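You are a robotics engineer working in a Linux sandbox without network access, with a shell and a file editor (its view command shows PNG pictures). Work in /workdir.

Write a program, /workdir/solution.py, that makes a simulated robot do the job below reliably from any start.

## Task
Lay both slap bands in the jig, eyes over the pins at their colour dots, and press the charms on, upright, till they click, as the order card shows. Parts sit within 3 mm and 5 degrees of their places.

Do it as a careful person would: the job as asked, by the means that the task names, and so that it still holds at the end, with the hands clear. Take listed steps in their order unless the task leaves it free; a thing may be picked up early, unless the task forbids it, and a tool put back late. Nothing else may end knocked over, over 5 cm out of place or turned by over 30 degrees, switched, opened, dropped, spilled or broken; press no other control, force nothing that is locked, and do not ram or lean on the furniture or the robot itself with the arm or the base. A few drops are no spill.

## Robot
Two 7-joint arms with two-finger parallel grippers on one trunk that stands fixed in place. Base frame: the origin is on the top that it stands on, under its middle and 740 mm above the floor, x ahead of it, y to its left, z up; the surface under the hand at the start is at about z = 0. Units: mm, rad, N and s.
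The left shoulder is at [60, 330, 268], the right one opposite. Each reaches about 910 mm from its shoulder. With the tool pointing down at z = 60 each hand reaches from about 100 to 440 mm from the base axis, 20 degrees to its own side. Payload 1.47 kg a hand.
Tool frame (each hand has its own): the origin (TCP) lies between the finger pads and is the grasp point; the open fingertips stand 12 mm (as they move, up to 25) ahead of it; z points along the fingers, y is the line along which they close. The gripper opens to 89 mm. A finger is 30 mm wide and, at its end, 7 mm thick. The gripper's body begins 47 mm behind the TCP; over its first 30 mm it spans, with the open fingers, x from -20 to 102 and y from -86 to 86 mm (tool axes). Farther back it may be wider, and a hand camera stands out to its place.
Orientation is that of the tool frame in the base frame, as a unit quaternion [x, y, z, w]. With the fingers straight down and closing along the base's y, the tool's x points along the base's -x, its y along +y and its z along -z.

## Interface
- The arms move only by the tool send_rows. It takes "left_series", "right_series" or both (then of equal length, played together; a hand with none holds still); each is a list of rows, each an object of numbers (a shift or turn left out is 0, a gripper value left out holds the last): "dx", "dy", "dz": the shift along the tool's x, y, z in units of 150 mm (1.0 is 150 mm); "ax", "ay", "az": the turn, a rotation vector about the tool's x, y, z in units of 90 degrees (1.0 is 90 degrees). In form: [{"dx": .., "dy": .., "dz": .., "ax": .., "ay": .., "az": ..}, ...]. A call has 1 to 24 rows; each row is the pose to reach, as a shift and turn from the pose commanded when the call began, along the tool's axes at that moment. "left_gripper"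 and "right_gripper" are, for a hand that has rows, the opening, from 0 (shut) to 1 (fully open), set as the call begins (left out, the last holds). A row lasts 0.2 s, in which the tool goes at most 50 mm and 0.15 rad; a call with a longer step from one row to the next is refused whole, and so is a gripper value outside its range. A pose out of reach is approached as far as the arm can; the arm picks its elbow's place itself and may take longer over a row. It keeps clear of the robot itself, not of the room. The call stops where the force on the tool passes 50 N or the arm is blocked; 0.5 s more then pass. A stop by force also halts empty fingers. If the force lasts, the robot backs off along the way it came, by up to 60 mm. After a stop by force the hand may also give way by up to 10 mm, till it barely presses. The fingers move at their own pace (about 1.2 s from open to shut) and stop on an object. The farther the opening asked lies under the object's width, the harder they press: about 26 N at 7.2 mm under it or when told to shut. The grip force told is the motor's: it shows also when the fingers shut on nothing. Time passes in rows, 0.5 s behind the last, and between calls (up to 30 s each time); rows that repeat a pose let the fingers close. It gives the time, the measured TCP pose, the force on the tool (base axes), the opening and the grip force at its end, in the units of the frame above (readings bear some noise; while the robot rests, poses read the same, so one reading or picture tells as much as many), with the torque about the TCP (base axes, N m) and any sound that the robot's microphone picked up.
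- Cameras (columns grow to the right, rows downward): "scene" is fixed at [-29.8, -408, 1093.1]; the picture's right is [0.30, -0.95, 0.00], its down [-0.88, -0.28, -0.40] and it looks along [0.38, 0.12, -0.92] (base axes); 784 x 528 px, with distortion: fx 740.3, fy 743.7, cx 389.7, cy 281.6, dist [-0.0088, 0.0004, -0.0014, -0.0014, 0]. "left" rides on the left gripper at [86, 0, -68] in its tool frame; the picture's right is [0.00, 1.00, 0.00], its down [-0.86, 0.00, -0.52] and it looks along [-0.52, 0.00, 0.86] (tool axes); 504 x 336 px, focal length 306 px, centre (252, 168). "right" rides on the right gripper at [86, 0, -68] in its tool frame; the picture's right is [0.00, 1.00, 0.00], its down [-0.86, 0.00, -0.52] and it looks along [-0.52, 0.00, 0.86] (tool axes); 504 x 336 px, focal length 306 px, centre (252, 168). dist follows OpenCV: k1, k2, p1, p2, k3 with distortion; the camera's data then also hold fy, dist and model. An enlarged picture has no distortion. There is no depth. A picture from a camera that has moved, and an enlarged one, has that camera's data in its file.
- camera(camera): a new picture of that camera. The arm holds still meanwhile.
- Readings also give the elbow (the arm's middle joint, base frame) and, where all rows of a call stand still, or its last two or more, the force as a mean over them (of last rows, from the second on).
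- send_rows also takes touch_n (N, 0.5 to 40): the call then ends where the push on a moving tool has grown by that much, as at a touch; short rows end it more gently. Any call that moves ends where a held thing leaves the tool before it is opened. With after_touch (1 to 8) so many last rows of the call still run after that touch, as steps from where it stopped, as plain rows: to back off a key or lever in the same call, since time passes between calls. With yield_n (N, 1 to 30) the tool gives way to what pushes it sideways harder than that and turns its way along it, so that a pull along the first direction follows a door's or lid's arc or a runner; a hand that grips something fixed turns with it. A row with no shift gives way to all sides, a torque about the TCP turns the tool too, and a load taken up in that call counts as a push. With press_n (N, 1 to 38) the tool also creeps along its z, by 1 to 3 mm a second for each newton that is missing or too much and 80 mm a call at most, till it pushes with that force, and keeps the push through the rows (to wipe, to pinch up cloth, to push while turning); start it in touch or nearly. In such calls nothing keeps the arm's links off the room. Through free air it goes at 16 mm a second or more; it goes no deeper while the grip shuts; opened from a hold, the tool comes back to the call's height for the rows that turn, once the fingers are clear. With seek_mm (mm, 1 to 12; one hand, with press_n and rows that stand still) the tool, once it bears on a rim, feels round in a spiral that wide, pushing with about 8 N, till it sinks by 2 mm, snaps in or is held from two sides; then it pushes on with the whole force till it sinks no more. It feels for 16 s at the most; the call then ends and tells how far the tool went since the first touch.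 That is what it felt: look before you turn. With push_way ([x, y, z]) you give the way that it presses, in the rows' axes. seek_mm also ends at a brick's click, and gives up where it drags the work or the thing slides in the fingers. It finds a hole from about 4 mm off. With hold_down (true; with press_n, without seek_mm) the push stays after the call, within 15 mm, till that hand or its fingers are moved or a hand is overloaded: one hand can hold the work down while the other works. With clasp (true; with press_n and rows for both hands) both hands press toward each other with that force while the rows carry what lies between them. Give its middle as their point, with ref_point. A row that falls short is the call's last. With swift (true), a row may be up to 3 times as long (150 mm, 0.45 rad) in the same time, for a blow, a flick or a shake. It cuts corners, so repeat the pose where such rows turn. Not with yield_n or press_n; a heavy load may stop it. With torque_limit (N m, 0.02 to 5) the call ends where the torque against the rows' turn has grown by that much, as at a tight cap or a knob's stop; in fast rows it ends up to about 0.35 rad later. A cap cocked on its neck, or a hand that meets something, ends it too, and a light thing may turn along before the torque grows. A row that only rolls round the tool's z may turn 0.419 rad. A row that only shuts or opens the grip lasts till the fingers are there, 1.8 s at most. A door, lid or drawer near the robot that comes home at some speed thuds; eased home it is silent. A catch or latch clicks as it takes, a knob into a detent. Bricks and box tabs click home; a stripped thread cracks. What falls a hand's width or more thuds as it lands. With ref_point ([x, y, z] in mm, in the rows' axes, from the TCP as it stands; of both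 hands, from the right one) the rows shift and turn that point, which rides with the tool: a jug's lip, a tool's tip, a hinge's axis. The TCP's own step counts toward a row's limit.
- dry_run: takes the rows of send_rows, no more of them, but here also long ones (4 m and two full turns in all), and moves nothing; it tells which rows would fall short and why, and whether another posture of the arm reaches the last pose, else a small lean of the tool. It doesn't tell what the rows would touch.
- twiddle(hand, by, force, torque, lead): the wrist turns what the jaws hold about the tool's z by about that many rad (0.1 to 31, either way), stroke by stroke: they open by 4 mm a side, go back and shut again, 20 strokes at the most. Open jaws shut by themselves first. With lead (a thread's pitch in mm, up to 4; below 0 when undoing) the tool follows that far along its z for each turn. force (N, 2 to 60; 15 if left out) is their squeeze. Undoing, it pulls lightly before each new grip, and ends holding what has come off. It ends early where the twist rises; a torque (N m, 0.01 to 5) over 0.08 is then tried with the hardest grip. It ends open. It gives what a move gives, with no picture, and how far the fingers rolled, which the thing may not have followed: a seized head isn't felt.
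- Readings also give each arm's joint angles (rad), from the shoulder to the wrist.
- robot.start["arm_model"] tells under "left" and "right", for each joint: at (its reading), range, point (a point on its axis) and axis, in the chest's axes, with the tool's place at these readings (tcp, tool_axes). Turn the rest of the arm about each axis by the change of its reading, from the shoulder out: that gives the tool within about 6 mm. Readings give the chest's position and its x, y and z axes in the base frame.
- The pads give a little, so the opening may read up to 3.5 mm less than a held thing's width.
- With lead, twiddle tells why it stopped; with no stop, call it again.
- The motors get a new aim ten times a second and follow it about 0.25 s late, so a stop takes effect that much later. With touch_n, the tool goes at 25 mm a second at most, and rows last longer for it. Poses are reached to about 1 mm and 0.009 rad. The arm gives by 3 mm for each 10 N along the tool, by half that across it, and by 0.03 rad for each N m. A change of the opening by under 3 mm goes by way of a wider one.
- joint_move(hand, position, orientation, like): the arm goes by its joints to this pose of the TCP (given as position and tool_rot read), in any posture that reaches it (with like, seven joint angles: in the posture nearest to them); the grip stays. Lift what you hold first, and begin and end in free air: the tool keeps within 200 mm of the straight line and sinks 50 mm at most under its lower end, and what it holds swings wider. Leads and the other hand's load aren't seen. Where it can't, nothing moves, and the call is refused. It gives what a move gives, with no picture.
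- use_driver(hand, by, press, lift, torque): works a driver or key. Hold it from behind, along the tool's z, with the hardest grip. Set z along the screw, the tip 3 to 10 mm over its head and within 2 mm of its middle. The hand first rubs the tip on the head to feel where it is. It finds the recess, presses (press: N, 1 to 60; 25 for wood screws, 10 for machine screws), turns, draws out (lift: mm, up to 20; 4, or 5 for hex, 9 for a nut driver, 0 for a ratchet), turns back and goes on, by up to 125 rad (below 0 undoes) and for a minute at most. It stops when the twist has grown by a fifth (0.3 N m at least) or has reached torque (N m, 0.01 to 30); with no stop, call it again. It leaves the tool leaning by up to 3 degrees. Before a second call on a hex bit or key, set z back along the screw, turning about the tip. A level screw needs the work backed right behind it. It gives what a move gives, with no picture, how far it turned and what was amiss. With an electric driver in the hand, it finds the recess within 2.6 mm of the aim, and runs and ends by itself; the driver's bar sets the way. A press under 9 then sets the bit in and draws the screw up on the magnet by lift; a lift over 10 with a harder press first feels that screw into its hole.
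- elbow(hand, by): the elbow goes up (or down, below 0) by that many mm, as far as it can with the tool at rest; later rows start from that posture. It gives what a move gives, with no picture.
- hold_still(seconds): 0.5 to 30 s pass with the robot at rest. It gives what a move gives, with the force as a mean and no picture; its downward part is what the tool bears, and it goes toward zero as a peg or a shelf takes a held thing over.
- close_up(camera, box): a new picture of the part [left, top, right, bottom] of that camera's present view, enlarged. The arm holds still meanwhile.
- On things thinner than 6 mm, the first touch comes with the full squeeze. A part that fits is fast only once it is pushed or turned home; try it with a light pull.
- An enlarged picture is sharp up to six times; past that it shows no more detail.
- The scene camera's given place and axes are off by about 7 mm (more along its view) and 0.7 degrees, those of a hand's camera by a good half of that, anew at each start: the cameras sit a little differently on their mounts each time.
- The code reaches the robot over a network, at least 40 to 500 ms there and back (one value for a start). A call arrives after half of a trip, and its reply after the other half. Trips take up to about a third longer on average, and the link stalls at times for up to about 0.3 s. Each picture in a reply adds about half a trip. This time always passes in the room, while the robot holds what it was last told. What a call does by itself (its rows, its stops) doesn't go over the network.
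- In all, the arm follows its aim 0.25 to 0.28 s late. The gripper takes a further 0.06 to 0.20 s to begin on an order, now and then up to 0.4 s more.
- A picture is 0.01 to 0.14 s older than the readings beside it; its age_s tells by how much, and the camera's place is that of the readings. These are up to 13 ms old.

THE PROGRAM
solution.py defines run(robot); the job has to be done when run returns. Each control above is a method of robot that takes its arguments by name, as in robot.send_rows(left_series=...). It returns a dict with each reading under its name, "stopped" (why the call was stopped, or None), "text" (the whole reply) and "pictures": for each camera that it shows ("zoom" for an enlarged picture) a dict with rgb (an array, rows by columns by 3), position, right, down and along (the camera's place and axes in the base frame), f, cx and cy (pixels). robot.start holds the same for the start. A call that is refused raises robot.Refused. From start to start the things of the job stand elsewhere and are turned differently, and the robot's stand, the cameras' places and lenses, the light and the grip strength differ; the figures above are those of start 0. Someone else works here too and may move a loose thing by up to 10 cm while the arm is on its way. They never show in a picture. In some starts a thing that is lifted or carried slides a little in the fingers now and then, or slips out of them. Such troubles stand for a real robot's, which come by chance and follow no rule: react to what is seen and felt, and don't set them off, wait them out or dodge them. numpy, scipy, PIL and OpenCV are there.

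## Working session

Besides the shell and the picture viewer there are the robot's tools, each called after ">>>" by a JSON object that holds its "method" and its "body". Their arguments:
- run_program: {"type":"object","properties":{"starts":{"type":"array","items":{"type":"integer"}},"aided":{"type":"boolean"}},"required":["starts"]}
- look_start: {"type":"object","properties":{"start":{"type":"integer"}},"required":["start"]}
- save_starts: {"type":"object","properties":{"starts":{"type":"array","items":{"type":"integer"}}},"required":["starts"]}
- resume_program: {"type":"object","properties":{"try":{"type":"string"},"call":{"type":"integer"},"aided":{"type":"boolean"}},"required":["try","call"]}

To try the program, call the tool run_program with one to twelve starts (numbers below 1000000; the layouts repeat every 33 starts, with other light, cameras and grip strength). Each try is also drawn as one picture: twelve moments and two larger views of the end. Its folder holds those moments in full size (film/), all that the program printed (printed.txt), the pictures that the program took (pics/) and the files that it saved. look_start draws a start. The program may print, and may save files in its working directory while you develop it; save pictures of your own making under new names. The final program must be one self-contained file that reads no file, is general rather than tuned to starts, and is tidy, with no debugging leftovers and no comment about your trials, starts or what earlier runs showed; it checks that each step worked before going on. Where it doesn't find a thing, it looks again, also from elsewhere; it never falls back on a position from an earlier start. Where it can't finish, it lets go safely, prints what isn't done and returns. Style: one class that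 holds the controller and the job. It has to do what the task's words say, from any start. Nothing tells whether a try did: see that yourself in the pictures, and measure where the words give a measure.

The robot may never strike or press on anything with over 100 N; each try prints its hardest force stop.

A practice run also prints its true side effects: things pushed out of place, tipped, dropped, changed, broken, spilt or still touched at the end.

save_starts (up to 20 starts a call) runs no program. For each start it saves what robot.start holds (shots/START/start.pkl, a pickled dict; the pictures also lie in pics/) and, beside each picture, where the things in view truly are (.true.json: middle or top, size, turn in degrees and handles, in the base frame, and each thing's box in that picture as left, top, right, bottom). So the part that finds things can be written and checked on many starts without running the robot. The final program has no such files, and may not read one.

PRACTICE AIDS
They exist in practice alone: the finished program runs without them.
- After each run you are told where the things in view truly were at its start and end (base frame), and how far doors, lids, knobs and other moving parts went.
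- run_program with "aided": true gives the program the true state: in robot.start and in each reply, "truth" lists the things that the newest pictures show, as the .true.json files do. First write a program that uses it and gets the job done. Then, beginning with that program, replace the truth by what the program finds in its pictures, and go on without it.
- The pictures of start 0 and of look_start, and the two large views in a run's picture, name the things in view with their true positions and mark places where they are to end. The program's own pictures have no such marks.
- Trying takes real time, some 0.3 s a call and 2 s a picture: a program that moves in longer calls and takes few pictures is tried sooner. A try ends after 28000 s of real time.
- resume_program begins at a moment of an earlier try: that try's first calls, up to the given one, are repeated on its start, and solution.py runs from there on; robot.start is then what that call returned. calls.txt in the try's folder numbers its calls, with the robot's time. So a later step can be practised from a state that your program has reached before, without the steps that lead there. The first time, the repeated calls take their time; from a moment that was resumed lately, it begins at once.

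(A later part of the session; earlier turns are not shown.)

```bash
cd /workdir; cat src/b_vision.py src/g_find.py
```

```text
# ---------------------------------------------------------------- pictures

def project(view, points):
    """Pixel places and depths of points given in the base frame."""
    seen = carry(inv(view.eye), points)
    depth = np.maximum(seen[..., 2], 1.0)
    return seen[..., :2] / depth[..., None] * view.f + view.centre, depth


def ground(view, pixels, z):
    """Where the rays of these pixels meet the level z."""
    flat = (np.asarray(pixels, float) - view.centre) / view.f
    rays = np.concatenate([flat, np.ones_like(flat[..., :1])], -1) @ view.eye[:3, :3].T
    return view.eye[:3, 3] + rays * (z - view.eye[2, 3]) / np.minimum(rays[..., 2:], -1e-3)


def sample(image, pixels):
    pixels = np.asarray(pixels, np.float32)
    rows = pixels if pixels.ndim == 3 else pixels.reshape(1, -1, 2)
    values = cv2.remap(image, rows, None, cv2.INTER_LINEAR)
    return values.reshape(pixels.shape[:-1] + image.shape[2:])


def visible(view, pixels):
    return sample(view.clear, pixels) > 0.99


def hide(view, points, margin=2.0):
    """Leaves the convex body with these corners out of all later measurements in this view."""
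    pixels, depth = project(view, points)
    rim = np.vstack([pixels + np.outer(margin * view.f / depth, way) for way in product((-1, 1), repeat=2)])
    cv2.fillConvexPoly(view.clear, cv2.convexHull(np.clip(rim, -3e4, 3e4).astype(np.int32)), 0.0)


SHADED = np.float32([1, 1, 1, 2.5])


def tint(rgb):
    """Colour coordinates in which shade counts for little (and for more, once multiplied by SHADED)."""
    rgb = np.asarray(rgb, np.float32) + 10
    total = rgb.sum(-1, keepdims=True)
    return np.concatenate([rgb / total, 0.07 * np.log(total)], -1)


def camera_pose(picture):
    axes = Rotation.from_matrix(np.c_[picture['right'], picture['down'], picture['along']])
    return frame(picture['position'], axes.as_rotvec())


def make_view(picture, told, seat):
    """A picture made ready for measuring; seat is how its camera truly sits against the pose told for it."""
    rgb = np.asarray(picture['rgb'], np.float32)
    return Thing(rgb=rgb, tint=tint(cv2.GaussianBlur(rgb, (0, 0), 0.6)), told=told, eye=told @ seat,
                 f=picture['f'], centre=np.array([picture['cx'], picture['cy']]) - 0.5,
                 clear=np.ones(rgb.shape[:2], np.float32))


def trace(view, pose, part):
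    """Points along a part's outline as this view sees it, and its directions there (object frame)."""
    points, rays = part.points, carry(pose, part.points) - view.eye[:3, 3]
    if part.convex:
        shadow = rays[:, :2] / np.maximum(-rays[:, 2:], 1.0) * 100
        points = points[cv2.convexHull(shadow.astype(np.float32), returnPoints=False)[:, 0]]
    steps = np.roll(points, -1, 0) - points
    lengths = norm(steps, axis=1) + 1e-9
    run = np.r_[0, np.cumsum(lengths)]
    count = int(np.clip(run[-1] * view.f / norm(rays.mean(0)) / 2.5, 12, 240))
    at = (np.arange(count) + 0.5) * run[-1] / count
    index = np.searchsorted(run, at) - 1
    ways = steps[index] / lengths[index, None]
    return points[index] + ways * (at - run[index])[:, None], ways * part.sign


def find_edges(view, pose, model, reach):
    """Looks across the model's outlines, up to reach mm, for the place where its colour ends."""
    pixels, _ = project(view, carry(pose, model.body))
    pixels = pixels[visible(view, pixels)]
    colour = getattr(model, 'colour', None)
    if len(pixels) >= (3 if colour is None else 10):
        colour = np.median(sample(view.tint, pixels), 0)
    if colour is None:
        return None
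    traces = [trace(view, pose, part) for part in model.parts]
    points, ways = (np.vstack(column) for column in zip(*traces))
    parts = np.repeat(np.arange(len(traces)), [len(t[0]) for t in traces])
    pixels, depth = project(view, carry(pose, points))
    along = project(view, carry(pose, points + 0.1 * ways))[0] - pixels
    normals = np.c_[-along[:, 1], along[:, 0]] / (norm(along, axis=1, keepdims=True) + 1e-9)
    scale = view.f / depth
    span = np.maximum(reach * scale, 2.5)
    offsets = np.linspace(-1.4, 1.4, 29)
    lines = pixels[:, None] + normals[:, None] * (span[:, None] * offsets)[..., None]
    keep = visible(view, lines[:, 7:22]).all(1)
    if keep.sum() < 8:
        return None
    colours = sample(view.tint, lines[keep])
    foreign = np.minimum(norm(colours - colour, axis=2), 0.3)
    if hasattr(model, 'contrast'):
        foreign = sample(view.rgb, lines[keep]) @ model.contrast
        foreign *= 0.3 / max(np.median(np.ptp(foreign, axis=1)), 1.0)
    rise = ndimage.gaussian_filter1d(foreign, 1.3, axis=1, order=1)
    change = norm(ndimage.gaussian_filter1d(colours * SHADED, 1.3, axis=1, order=1), axis=2)
    rise = np.where(np.array([part.crease for part in model.parts])[parts[keep], None], change, rise)
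    rise *= ndimage.minimum_filter1d(visible(view, lines[keep]), 5, axis=1)
    best = 4 + np.argmax((rise * (1 - 0.3 * offsets ** 2))[:, 4:-4], 1)
    before, peak, after = (rise[np.arange(len(best)), best + k] for k in (-1, 0, 1))
    between = np.clip(0.5 * (before - after) / np.minimum(before - 2 * peak + after, -1e-9), -1, 1)
    found = pixels[keep] + normals[keep] * ((offsets[best] + 0.1 * between) * span[keep])[:, None]
    return Thing(view=view, points=points[keep], normals=normals[keep], found=found, parts=parts[keep],
                 scale=scale[keep], span=span[keep], sharp=peak > 0.004)


def fit(views, model, guess, spread, reaches=(6, 4, 2.5, 1.5, 1, 0.7), calibrate=False):
    """Fits a part's pose to its outlines in the views.

    spread tells how far the pose may lie from the guess (three shifts and three turns in the part's
    axes, the turns in degrees). With calibrate, the camera's seat on its mount is fitted too.
    The result holds the share of each outline that agrees with the pictures, and the points that do.
    """
    prior = np.r_[spread[:3], rad(spread[3:]), 0.5, [3.0] * 3 * calibrate, [0.01] * 3 * calibrate]
    weights = np.array([part.weight for part in model.parts])
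    state = np.zeros(len(prior))

    def unpack(x):
        seat = frame(x[7:10], x[10:]) if calibrate else np.eye(4)
        return guess @ frame(x[:3], x[3:6]), seat

    def misses(x):
        pose, seat = unpack(x)
        result = []
        for e, eye in edges:
            seen = carry(inv(eye @ seat) @ pose, e.points)
            pixels = seen[:, :2] / seen[:, 2:] * e.view.f + e.view.centre
            result.append(((pixels - e.found) * e.normals).sum(1) + x[6])
        return np.concatenate(result)

    for reach in reaches:
        pose, seat = unpack(state)
        edges = [(find_edges(Thing(**{**vars(v), 'eye': v.eye @ seat}), pose, model, reach), v.eye) for v in views]
        edges = [(e, eye) for e, eye in edges if e]
        if not edges:
            return Thing(pose=guess, seat=np.eye(4), agree=0 * weights, seen=0 * weights, matched=np.empty((0, 3)), score=0.0)
        points, parts, scale, span, sharp = (np.concatenate([getattr(e, name) for e, _ in edges])
                                             for name in ('points', 'parts', 'scale', 'span', 'sharp'))
        trust = sharp * weights[parts] / (0.8 ** 2 + (0.15 * scale) ** 2)
        miss = misses(state)
        slopes = np.stack([misses(state + 1e-3 * step) - miss for step in np.diag(prior)], 1) * 1e3
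        change = np.zeros(len(prior))
        for width in (0.8, 0.4, 0.25, 0.2):
            weight = trust / (1 + ((miss + slopes @ change) / (width * span)) ** 2)
            change = -np.linalg.solve(slopes.T * weight @ slopes + np.eye(len(prior)),
                                      slopes.T * weight @ miss + state / prior)
        state = state + change * prior
    good = sharp & (np.abs(misses(state)) < 0.7 + 0.3 * scale)
    seen = np.bincount(parts, minlength=len(weights))
    agree = np.bincount(parts, good, len(weights)) / np.maximum(seen, 1)
    pose, seat = unpack(state)
    return Thing(pose=pose, seat=seat, agree=agree, seen=seen, matched=points[good],
                 score=float(np.average(agree, weights=np.minimum(seen, 12))))

    # ------------------------------------------------------------ finding

    def survey(self, for_charms=False):
        """Looks over the whole table with both cameras, each time from somewhat other places."""
        x, shift = ((385, 0), (430, 90), (330, 45), (470, 140))[self.surveys % 4]
        self.surveys += 1
        self.views = []
        for hand in sorted(SIDE, key=lambda hand: hand != self.hand):
            self.hand = hand
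            if self.posture[hand] or self.drifted():
                self.take_posture(0, self.pose())
            self.rise(HIGH)
        if for_charms:
            self.charms, self.fallen, self.spots = [], [], np.empty((0, 3))
        for y in (660 + shift / 3, 400 + shift, 140 + shift, 140)[:4 if shift else 3]:
            goals = {hand: self.camera_at(hand, (x, side * y, 440), -side * np.pi / 2, rad(24)) for hand, side in SIDE.items()}
            for _ in range(2):
                if self.play({hand: self.line(hand, self.aim[hand], goal, posture=0) for hand, goal in goals.items()}, OPEN):
                    break
            for hand in SIDE:
                self.views.append(self.look(hand=hand))
                if for_charms:
                    self.scan(self.views[-1])
        if self.table_colour:
            self.map_table()

    def map_table(self):
        """Maps the table's extent and how far each place on it is from anything that lies there."""
        bare = mosaic(self.views, [bare_table(view, self.table_colour[view.hand]) for view in self.views], 0.0) > 0.5
        labels, _ = ndimage.label(ndimage.binary_opening(bare, iterations=3))
        sizes = np.bincount(labels.ravel())
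        sizes[0] = 0
        ours = np.isin(labels, [label for label in np.nonzero(sizes > 1000)[0]
                                if norm(MAP[labels == label] - self.jig[:2, 3], axis=1).min() < 250])
        if ours.any():
            self.table = cv2.fillConvexPoly(np.zeros(ours.shape, np.uint8), cv2.convexHull(cv2.findNonZero(ours.astype(np.uint8))), 1)
            self.room = ndimage.distance_transform_edt(ours) * MAP_STEP

    def note_jig(self, pose):
        self.jig, self.jig_known = level((*pose[:2, 3], JIG_TOP), heading(pose)), True

    def find_jig(self):
        for lane in self.lanes:
            lane.done = False
        for _ in range(3):
            self.survey()
            found = locate_jig(self.views)
            if found and found.score > 0.45:
                guess = level((*found.pose[:2, 3], JIG_TOP), heading(found.pose))
                view = self.look_down_on(guess[:3, 3], 400)
                found = fit([view], JIG, guess, (9, 9, 5, .4, .4, 3), (10, 7, 4, 3, 2))
                if found.score > 0.45 and found.seen[1:3].all():
                    for lane, dot in zip(self.lanes, DOTS):
                        lane.colour = colour_at([view], carry(found.pose, ring(*dot, 2.0)))
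                    self.note_jig(found.pose)
                    return
        raise RuntimeError('the jig was not found')

    def calibrate(self, hand):
        """Finds how this hand's camera truly sits, from views of the jig all round."""
        self.use(hand)
        views, ahead = [], self.bearing(hand, self.jig)
        rounds = ((-125, 0), (-60, 22), (0, 0), (60, -10), (125, 20)), ((95, 0), (30, 15), (-30, -10), (-95, 15))
        for stations in rounds:
            for roll, pitch in stations:
                goal = self.aimed(hand, self.jig[:3, 3], 310, ahead + rad(roll), rad(pitch))
                if self.within(hand, goal, OPEN) and self.go(goal, OPEN, posture=0):
                    views.append(self.look())
            if len(views) >= 4:
                break
        found = fit(views, JIG, self.jig, (10, 10, .7, .05, .05, 3), (10, 8, 6, 4, 3, 2, 1.5, 1), calibrate=True)
        if len(views) < 2 or found.score < 0.5:
            self.jig_known = False
            raise RuntimeError('the jig was not where it had been seen')
        self.seat[hand] = found.seat
        self.note_jig(found.pose)
        self.table_colour[hand] = colour_at(views, carry(self.jig, ring(0, 0, -JIG_TOP, 1) * (190, 130, 1)))
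        self.calibrated.add(hand)
        for view in self.views:
            view.eye = view.told @ self.seat[view.hand]

    def read_card(self):
        """Finds the card and takes from it the sign for each stud."""
        middle = card_guess(self.views, [lane.colour for lane in self.lanes])
        for aside, back in ((0, 350), (70, 380), (-70, 380), (0, 420), (140, 330), (-140, 330)):
            place = np.r_[middle + (-back, aside), 380]
            for hand in sorted(SIDE, key=lambda h: abs(norm(place[:2] - self.base[h]) - 350)):
                goal = self.camera_at(hand, place, np.pi - np.arctan2(aside, back), -rad(31))
                self.use(hand)
                if abs(self.roll(hand, goal)) < rad(172) and self.go(goal, OPEN, posture=0):
                    if self.read_discs():
                        return
                    break
        raise RuntimeError('the order card could not be read')

    def read_discs(self):
        view = self.look()
        found = locate_card(view, [lane.colour for lane in self.lanes])
        if found is None:
            return False
        self.card, rows = found
        designs, slots = [], []
        for lane, row in zip(self.lanes, rows):
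            for x, place in zip(STUDS_X, row):
                disc = self.card @ frame(place)
                design = read_design(self.look(disc[:3, 3], 5.0), disc)
                if design is None:
                    return False
                known = [d for d in designs if mismatch(d, design) < 0.15 and same_colours(d.contrast, design.contrast)]
                designs += [] if known else [design]
                slots.append(Thing(lane=lane, x=x, design=(known or [design])[0], charm=None, done=False, failures=0))
        self.designs, self.slots = designs, slots
        return True

    def find_band(self, lane):
        """Looks for a lane's band: where something was lost, where the last survey showed it, then anew."""
        for attempt in range(3):
            if attempt:
                self.survey()
            for view in self.views:
                hide(view, carry(self.card, CARD_FACE), 8)
            guesses, self.leads = self.leads + band_guesses(self.views, lane.colour)[:2], []
            for guess in guesses:
                for distance in (320, 360):
                    view = self.look_down_on(np.r_[guess[:2, 3], JIG_TOP], distance, heading(guess) + np.pi / 2, np.pi)
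                    hide(view, carry(self.card, CARD_FACE), 8)
                    band = locate_band(view, lane.colour)
                    if band is not None:
                        return band
                    guess = next(iter(band_guesses([view], lane.colour)), None)
                    if guess is None:
                        break
        raise RuntimeError('a band was not found')

    def fit_band(self, views, lane, guess, spread, reaches=(5, 3, 2, 1, 0.7), model=BAND):
        """Fits a lane's band, leaving out the charms that are on it."""
        views = [Thing(**{**vars(view), 'clear': view.clear.copy()}) for view in views]
        for view, slot in product(views, self.slots):
            if slot.charm and slot.lane is lane:
                hide(view, carry(guess @ frame((slot.x, 0, CHARM_THICK)), CHARM_BODY), 1.0)
        return fit(views, Thing(**vars(model), colour=lane.colour), guess, spread, reaches)

    def follow_jig(self, view):
        """Updates the jig's pose, for it slides under small pushes."""
        for reaches in ((3, 2, 1, 0.7), (12, 8, 5, 3, 2, 1, 0.7)):
            found = fit([view], JIG, self.jig, (reaches[0], reaches[0], .3, .1, .1, reaches[0] / 3), reaches)
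            if found.score > 0.55:
                self.note_jig(found.pose)
                return
        if (found.seen[1:] > 5).sum() >= 3:
            self.jig_known = False
            raise RuntimeError('the jig is no longer where it was seen')

    def over_jig(self, place, margin=0.0):
        return bool((np.abs(carry(inv(self.jig), place)[:2]) < np.add((140, 75), margin)).all())

    def laid_band(self, view, lane):
        """Fits a band that is thought to lie flat in its lane."""
        return self.fit_band([view], lane, self.lane_pose(lane), (2, 2, .2, .1, .1, 1), (4, 2.5, 1.5, 1, 0.7), LAID_BAND)

    def search(self, place):
        """Looks for charms round a place where one was lost."""
        self.scan(self.look_down_on(np.r_[place[:2], CHARM_THICK], 340), place)

    def scan(self, view, near=None):
        """Enlarges each spot of this view that may be a charm and notes the charms of the order."""
        hide(view, carry(self.card, CARD_FACE), 8)
        places, strengths = spots(view, CHARM_WIDTH, CHARM_THICK)
        wanted = (on_map(self.table, places) > 0.5) & (strengths > (0.05 if self.surveys < 3 else 0.035))
        for base in self.base.values():
            wanted &= norm(places[:, :2] - base, axis=1) > 80
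        if near is not None:
            wanted &= norm(places[:, :2] - near[:2], axis=1) < 170
        self.spots = np.vstack([self.spots, places[wanted & (strengths > 0.075)]])
        taken = [self.slot_pose(slot)[:3, 3] for slot in self.slots if slot.charm]

        def known(place):
            pixel, distance = project(view, place)
            others = taken + [carry(charm.pose, CHARM_MIDDLE) for charm in self.charms + self.fallen]
            return any(norm(pixel - project(view, other)[0]) < 16 * view.f / distance for other in others)

        for index in np.nonzero(wanted)[0]:
            if not wanted[index] or known(places[index]):
                continue
            distance = project(view, places[index])[1]
            zoom = self.look(places[index], min(6.0, distance / 60), view.hand)
            shown = wanted & [visible(zoom, project(zoom, ring(*place, 16))[0]).all() for place in places]
            wanted &= ~shown
            for charm in recognise(zoom, self.designs, distance):
                charm.pose[:3, 3] = ground(zoom, charm.pixel, size_up(zoom, charm).pose[2, 3].clip(10, 33))
                if all(norm(charm.pose[:2, 3] - place[:2]) > 12 for place in taken + [c.pose[:3, 3] for c in self.charms]):
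                    charm.clutter = self.clutter(zoom, charm.pose)
                    self.charms.append(charm)
            for place in places[shown]:
                height = CHARM_THICK + JIG_TOP * self.over_jig(place)
                pose = None if known(place) else find_fallen([zoom], ground(zoom, project(zoom, place)[0], height))
                if pose is not None:
                    middle = carry(pose, CHARM_MIDDLE)
                    self.fallen.append(Thing(pose=frame(ground(zoom, project(zoom, middle)[0], height) - middle) @ pose))

    def clutter(self, view, pose):
        """Points round a charm where the view shows something else than the bare table."""
        points = lattice(*[np.arange(-36, 37, 2.0)] * 2, [0]) + (*pose[:2, 3], BOARD_TOP / 2)
        others = Thing(**{**vars(view), 'clear': view.clear.copy()})
        hide(others, carry(pose, CHARM_BODY), 2.5)
        pixels, _ = project(view, points)
        covered = ndimage.binary_opening(~bare_table(view, self.table_colour[view.hand]) & (others.clear > 0.5), iterations=2)
        return points[sample(covered.astype(np.float32), pixels) > 0.5] + (0, 0, BOARD_TOP / 2)

    def measure_charm(self, design, point):
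        """The charm of this design near a point under the hand, or None."""
        view = self.look(point, 3.0)
        taken = [project(view, self.slot_pose(slot)[:3, 3])[0] for slot in self.slots if slot.charm]
        pixel, distance = project(view, point)
        found = [charm for charm in recognise(view, self.designs, distance) if charm.design is design
                 and all(norm(charm.pixel - other) > 8 * view.f / distance for other in taken)]
        if not found:
            return None
        charm = size_up(view, min(found, key=lambda c: norm(c.pixel - pixel)))
        charm.pose = laid_flat(view, charm.pose, CHARM_LEVELS)
        charm.clutter = self.clutter(view, charm.pose)
        return charm

    def lane_pose(self, lane):
        return self.jig @ frame((0, lane.y, BAND_THICK))

    def slot_pose(self, slot):
        return self.lane_pose(slot.lane) @ frame((slot.x, 0, CHARM_THICK))
```

```bash
cd /workdir; cat src/f_ctrl.py
```

```text
# ---------------------------------------------------------------- the robot and the job

OPEN, CHARM_OPENING, BAND_OPENING = 89.0, 32.0, 36.0
CARRY, HOVER, AIRY, HIGH = 82.0, 100.0, 220.0, 340.0
NEAR, FAR, ROLL = 212.0, 700.0, rad(165)
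FLIP = rad(140)
WRIST = lattice((-75, 0, 60, 110), (-55, 0, 55), (-110, -160, -210))
PUSHES = (18.0, 26.0, 34.0)
ATTEMPTS = 6


@lru_cache(maxsize=None)
def hand_corners(opening):
    """Points on the outside of the hand and its camera, in tool axes."""
    wide = 42 + opening / 2
    return np.vstack([finger_corners(opening, 1), finger_corners(opening, -1),
                      lattice((-20, 20), np.linspace(-wide, wide, 5), (-47, -77)),
                      lattice((60, 102), (-45, 0, 45), (-47, -77))])


def underfoot(pose, obstacles, margin=1.5):
    """How many of the obstacle points (x, y, top) the fingertips would meet in taking a charm."""
    along, across = np.abs((obstacles[:, :2] - pose[:2, 3]) @ pose[:2, :2]).T
    return int(((along < 15 + margin) & (across > CHARM_WIDTH / 2 - margin) & (across < CHARM_OPENING / 2 + 7 + margin)
                & (obstacles[:, 2] > pose[2, 3] - tip_reach(CHARM_OPENING) - 1.5)).sum())


def disc_points(place, top, radii=(5, 10)):
    return np.vstack([ring(place[0], place[1], top, radius, np.arange(0, 360, 15)) for radius in radii])


class Bracelets:
    """Drives both arms through the job. A step that fails raises RuntimeError and is taken up anew.

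    An arm works in one of three postures: 0 is the plain one; in 1 and -1 the wrist is flipped
    outward, one way round or the other, so that the hand reaches close to the arm's own stand.
    """

    def __init__(self, robot):
        self.robot, self.now = robot, robot.start
        self.base = {hand: np.array(robot.start['arm_model'][hand]['point'][0][:2]) for hand in SIDE}
        self.seat = {hand: np.eye(4) for hand in SIDE}
        self.mount, self.sightings = {}, {hand: {} for hand in SIDE}
        for hand in SIDE:
            self.place_camera(hand, robot.start['pictures'][hand])
        self.aim = {hand: self.pose(hand) for hand in SIDE}
        self.posture, self.barred = dict.fromkeys(SIDE, 0), []
        self.hand, self.held, self.clicked = 'left', None, False
        self.jig, self.jig_known = None, False
        self.card = self.table = self.room = None
        self.table_colour, self.calibrated = {}, set()
        self.lanes = [Thing(y=y, colour=None, band=None, laid=False, done=False, failures=0) for y in LANES]
        self.slots, self.designs, self.charms, self.fallen, self.views, self.leads = [], [], [], [], [], []
        self.spots, self.surveys, self.tips, self.reviewed = np.empty((0, 3)), 0, 0, False

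    # ------------------------------------------------------------ what an arm can do

    def pose(self, hand=None):
        hand = hand or self.hand
        return frame(self.now[hand + '_position'], Rotation.from_quat(self.now[hand + '_tool_rot']).as_rotvec())

    def opening(self, hand=None):
        return self.now[(hand or self.hand) + '_width']

    def spoke(self, hand, pose):
        """The way from an arm's stand to its wrist."""
        return pose[:2, 3] - 247 * pose[:2, 2] - self.base[hand]

    def bearing(self, hand, pose):
        return np.arctan2(*self.spoke(hand, pose)[::-1])

    def roll(self, hand, pose, posture=0):
        """The tool's yaw against the arm's direction, outward positive, within the wrist's one full turn."""
        yaw = np.arctan2(pose[0, 1], -pose[1, 1])
        return wrap(SIDE[hand] * (yaw - self.bearing(hand, pose)) - posture * FLIP) + posture * FLIP

    def posture_for(self, hand, *poses):
        nearest = min(poses, key=lambda pose: norm(self.spoke(hand, pose)))
        return 0 if norm(self.spoke(hand, nearest)) > NEAR else 1 if self.roll(hand, nearest) > 0 else -1

    def slack(self, hand, pose, posture):
        """About how many mm this pose lies inside what the arm reaches."""
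        radius, roll = norm(self.spoke(hand, pose)), self.roll(hand, pose, posture)
        limits = [norm(self.spoke(other, pose)) - 185 for other in SIDE if other != hand]
        limits.append(60 * (ROLL - abs(roll - posture * np.interp(radius, (200, 300), (FLIP, rad(170))))))
        if posture:
            return min(*limits, radius - np.clip(109 + 40 * abs(wrap(roll)), 129, 182), 420 - radius, 440 - pose[0, 3])
        return min(*limits, radius - NEAR, FAR - radius)

    def free(self, poses, opening, load=None):
        """Whether the hand and its load keep off the card and the robot's stands in all these poses."""
        corners = hand_corners(round(opening)) if load is None else np.vstack([hand_corners(round(opening)), load])
        points = np.vstack([carry(pose, corners) for pose in poses])
        stands = [(base, 62) for base in self.base.values()] + [((0, 0), 42)]
        if any(((norm(points[:, :2] - place, axis=1) < radius) & (points[:, 2] < 330)).any() for place, radius in stands):
            return False
        if self.card is None:
            return True
        points = np.vstack([points] + [carry(pose, WRIST) for pose in poses])
        local = carry(inv(self.card), points)
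        beside = (local[:, 0] < CARD_FACE[0, 0] - 10) | (local[:, 0] > CARD_FACE[-1, 0] + 10)
        return bool((beside | (local[:, 2] > 10) | (points[:, 2] > carry(self.card, CARD_FACE)[:, 2].max() + 20)).all())

    def within(self, hand, pose, opening, posture=0, load=None):
        """Whether this hand should be able to come down to the pose, and has not failed to."""
        return (self.slack(hand, pose, posture) > 0
                and not any(who == hand and apart(pose, bad) < 10 and abs(wrap(heading(pose) - heading(bad))) < 0.3
                            for who, bad in self.barred)
                and self.free([raised(pose, by) for by in (0, 35, 70)], opening, load))

    # ------------------------------------------------------------ moving

    def line(self, hand, start, goal, step=45.0, posture=None):
        """Poses from start to goal, a row apart; they bend round the arm's stand and slow down at the end.

        The tool turns the short way or, given a posture, the way that the wrist can.
        """
        turns = [SIDE[hand] * self.roll(hand, pose, posture or 0) + self.bearing(hand, pose) for pose in (start, goal)]
        yaw = wrap(turns[1] - turns[0]) if posture is None else turns[1] - turns[0]
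        lean = turn_between(level((0, 0, 0), yaw) @ start, goal)
        places = np.linspace(start[:3, 3], goal[:3, 3], 60)
        spokes = places[:, :2] - self.base[hand]
        radii = norm(spokes, axis=1)
        places[:, :2] += spokes * np.maximum(min(radii[0], radii[-1], 300) / radii - 1, 0)[:, None]
        run = np.r_[0, np.cumsum(norm(np.diff(places, axis=0), axis=1) + 1e-9)]
        count = max(1, np.ceil(run[-1] / step), np.ceil((abs(yaw) + norm(lean)) / 0.145))
        poses = []
        for share in np.r_[np.arange(1, count), count - 0.35, count] / count:
            pose = level((0, 0, 0), yaw * share) @ start @ frame(turn=lean * share)
            pose[:3, 3] = [np.interp(share * run[-1], run, column) for column in places.T]
            poses.append(pose)
        return poses

    def routes(self, goal, opening):
        """Ways up, across and to the goal that keep the working hand and its load off the room."""
        def moved(pose, x=None, z=0.0):
            return frame((0 if x is None else x - pose[0, 3], 0, max(0.0, z - pose[2, 3]))) @ pose

        start = self.aim[self.hand]
        load = carry(self.held.grasp, self.held.points) if self.held else None
        if apart(start, goal) < 6 and norm(turn_between(start, goal)) < 0.1:
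            yield self.line(self.hand, start, goal, 30.0)
        for z in (CARRY, HIGH):
            first, last = moved(start, z=z), moved(goal, z=z)
            for vias in ([], [moved(first, 340)], [moved(last, 340)], [moved(first, 340), moved(last, 340)]):
                stops = [start, first, *vias, last, goal]
                legs = [self.line(self.hand, a, b, posture=self.posture[self.hand]) if np.abs(a - b).max() > 1e-6 else []
                        for a, b in zip(stops, stops[1:])]
                if self.free(sum(legs[1:], [goal]), opening, load):
                    yield sum(legs, []) or [goal]

    @staticmethod
    def rows(origin, poses):
        rows, last = [], np.zeros(3)
        for pose in poses:
            turn = turn_between(origin, pose)
            lap = 2 * np.pi * turn / max(norm(turn), 1e-9)
            last = min((turn, turn - lap, turn + lap), key=lambda other: norm(other - last))
            step = np.r_[carry(inv(origin), pose[:3, 3]) / 150, last / (np.pi / 2)]
            rows.append(dict(zip(('dx', 'dy', 'dz', 'ax', 'ay', 'az'), map(float, step))))
        return rows

    def reachable(self, poses):
        """Asks the robot whether the working hand could follow these poses from where it is."""
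        few = poses[::-1][::len(poses) // 24 + 1][::-1]
        try:
            reply = self.robot.dry_run(**{self.hand + '_series': self.rows(self.aim[self.hand], few)})
        except self.robot.Refused:
            return False
        return 'short' not in reply['text']

    def play(self, paths, opening=None, **options):
        """Sends each hand along its poses and minds what is heard and felt. Returns whether they ran to the end."""
        count = max(map(len, paths.values()))
        paths = {hand: [self.aim[hand]] + poses + poses[-1:] * (count - len(poses)) for hand, poses in paths.items()}
        for first in range(0, count, 20):
            call = {hand + '_series': self.rows(poses[first], poses[first + 1:first + 21]) for hand, poses in paths.items()}
            if opening is not None:
                call.update({hand + '_gripper': opening / OPEN for hand in paths})
            self.now = self.robot.send_rows(**call, **options)
            heard = self.now['text'].partition('heard')[2].partition('\n')[0]
            if 'snap' in heard or 'pop' in heard:
                self.clicked = heard.rfind('snap') > heard.rfind('pop')
            if self.now['stopped']:
                break
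        for hand, poses in paths.items():
            self.follow(hand, poses[-1], unsure=self.now['stopped'] or 'press_n' in options)
        self.mind_load()
        return not self.now['stopped'] and all(norm(self.pose(hand)[:3, 3] - poses[-1][:3, 3]) < 12 for hand, poses in paths.items())

    def mind_load(self):
        if self.held and ('left the tool' in (self.now['stopped'] or '') or self.opening() < self.held.width - 5):
            self.held = None
            self.leads.append(self.pose())
            raise RuntimeError('the thing slipped out of the fingers')

    def follow(self, hand, goal, unsure):
        """Updates the pose about which the hand's landings scatter; short moves average the scatter out."""
        miss = carry(inv(goal), self.pose(hand)[:3, 3])
        share = 1.0 if unsure or norm(miss) > 3 else min(1.0, 0.4 + norm(goal[:3, 3] - self.aim[hand][:3, 3]) / 200)
        self.aim[hand] = goal @ frame(share * miss, share * turn_between(goal, self.pose(hand)))

    def move(self, goal, step=45.0, **options):
        return self.play({self.hand: self.line(self.hand, self.aim[self.hand], goal, step)}, **options)

    def rise(self, height, step=45.0):
        if self.aim[self.hand][2, 3] < height - 3:
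            self.move(raised(self.aim[self.hand], height - self.aim[self.hand][2, 3]), step)

    def grip(self, opening):
        self.play({self.hand: [self.aim[self.hand]]}, opening)

    def settle(self, goal, points, tolerance):
        """Corrects the hand till these points of it (tool axes) stand over their places at the goal."""
        for _ in range(3):
            if norm((carry(self.aim[self.hand], points) - carry(goal, points))[:, :2], axis=1).max() > tolerance:
                self.move(goal)

    def drifted(self):
        """Whether the working arm's elbow and wrist have wandered far from their posture."""
        joints = self.now[self.hand + '_joint angles']
        return abs(joints[2]) > 1.1 or abs(joints[4] - np.pi * self.posture[self.hand]) > 1.0

    def take_posture(self, posture, goal):
        """Sets the joints anew, in free air on the arm's own side, with the wrist turned as for the goal."""
        hand, side = self.hand, SIDE[self.hand]
        place = np.r_[self.base[hand] + (237, side * 166), AIRY]
        ahead = self.bearing(hand, frame(place))
        roll = np.clip(self.roll(hand, goal, posture), 3.0 * posture - 2.8, 3.0 * posture + 2.8)
        there = tool(place, ahead + side * self.roll(hand, self.pose()))
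        if not self.try_routes(there):
            self.rise(AIRY)
        like = [0.6 * posture - side * ahead, -0.3, -0.5 * posture, 2.4, 2.95 * posture, 0.9 - 1.8 * abs(posture), roll - 2.9 * posture]
        turn = Rotation.from_matrix(tool(place, ahead + side * roll)[:3, :3])
        for _ in range(10):
            with suppress(self.robot.Refused):
                self.now = self.robot.joint_move(hand=hand, position=place.tolist(), orientation=turn.as_quat().tolist(),
                                                 like=[float(angle) for angle in like])
                break
        wrist = self.now[hand + '_joint angles'][4]
        self.aim[hand], self.posture[hand] = self.pose(), int(np.sign(wrist)) * (abs(wrist) > np.pi / 2)
        self.mind_load()
        if self.now['stopped']:
            raise RuntimeError(f"the change of posture ended early: {self.now['stopped']}")

    def try_routes(self, goal, opening=None, onward=None):
        """Goes to the goal by the first route that the arm agrees to, along with a further pose behind it."""
        further = [] if onward is None else self.line(self.hand, goal, onward)
        for poses in islice(self.routes(goal, opening or self.opening()), 3):
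            if self.reachable(poses + further):
                if not self.play({self.hand: poses}, opening):
                    self.barred.append((self.hand, goal))
                    raise RuntimeError(f"the move ended early: {self.now['stopped'] or 'out of reach'}")
                return True
        return False

    def go(self, goal, opening=None, onward=None, posture=None):
        """Brings the working hand to the goal, by way of a new posture if need be. Returns whether it could."""
        stale = posture != self.posture[self.hand] or self.drifted() and apart(self.pose(), goal) > 60
        if (posture is None or not stale) and self.try_routes(goal, opening, onward):
            return True
        posture = self.posture_for(self.hand, goal) if posture is None else posture
        self.take_posture(posture, goal)
        return self.posture[self.hand] == posture and self.try_routes(goal, opening, onward)

    def travel(self, goal, opening=None, onward=None, posture=None):
        if not self.go(goal, opening, onward, posture):
            self.barred.append((self.hand, goal))
            raise RuntimeError('no way to the next pose')

    def park(self, hand):
        goal = tool(np.r_[self.base[hand] + (50, SIDE[hand] * 390), 300], SIDE[hand] * rad(60))
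        if apart(self.pose(hand), goal) > 20:
            self.hand = hand
            if not self.go(goal, posture=0):
                raise RuntimeError(f'the {hand} hand could not be parked')

    def use(self, hand):
        """Parks the other hand and makes this the working one."""
        self.park(next(other for other in SIDE if other != hand))
        self.hand = hand

    # ------------------------------------------------------------ looking

    def place_camera(self, hand, picture):
        """The pose told for a picture's camera, less the steady offset that it shows against the tool's readings."""
        told, pose = camera_pose(picture), self.pose(hand)
        self.sightings[hand][pose.tobytes()] = (told[:3, 3] - carry(pose, CAMERA_PLACE), turn_between(pose, told))
        offset, turn = np.median(list(self.sightings[hand].values()), 0)
        self.mount[hand] = frame(CAMERA_PLACE, turn)
        return frame(-offset) @ told

    def look(self, point=None, zoom=1.0, hand=None):
        """A picture of a hand's camera, enlarged about a point, with the fingers left out."""
        hand = hand or self.hand
        box = np.r_[0, 0, PICTURE]
        if point is not None:
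            whole = self.robot.start['pictures'][hand]
            seen = carry(inv(self.pose(hand) @ self.mount[hand] @ self.seat[hand]), point)
            half = PICTURE / 2 / zoom
            middle = np.clip(seen[:2] / max(seen[2], 1) * whole['f'] + (whole['cx'], whole['cy']), half, PICTURE - half)
            box = np.round(np.r_[middle - half, middle + half])
        picture = self.robot.close_up(camera=hand, box=[int(edge) for edge in box])['pictures']['zoom']
        view = make_view(picture, self.place_camera(hand, picture), self.seat[hand])
        view.hand, view.tool = hand, view.told @ inv(self.mount[hand])
        for side in (1, -1):
            hide(view, carry(view.tool, finger_corners(self.opening(hand), side)), 1.0 if hand in self.calibrated else 5.0)
        return view

    def camera_at(self, hand, place, yaw, pitch):
        pose = tool((0, 0, 0), yaw, pitch)
        return frame(place - carry(pose, self.mount[hand][:3, 3])) @ pose

    def aimed(self, hand, point, distance, yaw, pitch=0.0):
        """The tool pose that shows a point at this distance, above the fingers in the picture."""
        way = carry(tool((0, 0, 0), yaw, pitch), (-np.sin(rad(24)), 0, np.cos(rad(24))))
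        return self.camera_at(hand, point - distance * way, yaw, pitch)

    def look_down_on(self, point, distance, yaw=0.0, period=rad(30), pitch=rad(15)):
        """Takes a picture of a point from above, if it can with this pitch and this yaw plus any number of periods."""
        stations = []
        for hand, turn, lean in product(SIDE, rad(np.arange(0, 360, 30)), rad([0, -15, -30])):
            goal = self.aimed(hand, point, distance, yaw + turn, pitch + lean)
            if self.within(hand, goal, OPEN):
                effort = 0.2 * abs(self.roll(hand, goal) - self.roll(hand, self.pose(hand))) + 0.8 * (hand != self.hand)
                stations.append((effort + 2 * abs(wrap(turn, period)) + 2 * abs(lean), hand, goal))
        for _, hand, goal in sorted(stations, key=lambda station: station[0])[:5]:
            self.use(hand)
            if self.go(goal, OPEN, posture=0):
                return self.look()
        raise RuntimeError('no camera can be brought there')
```

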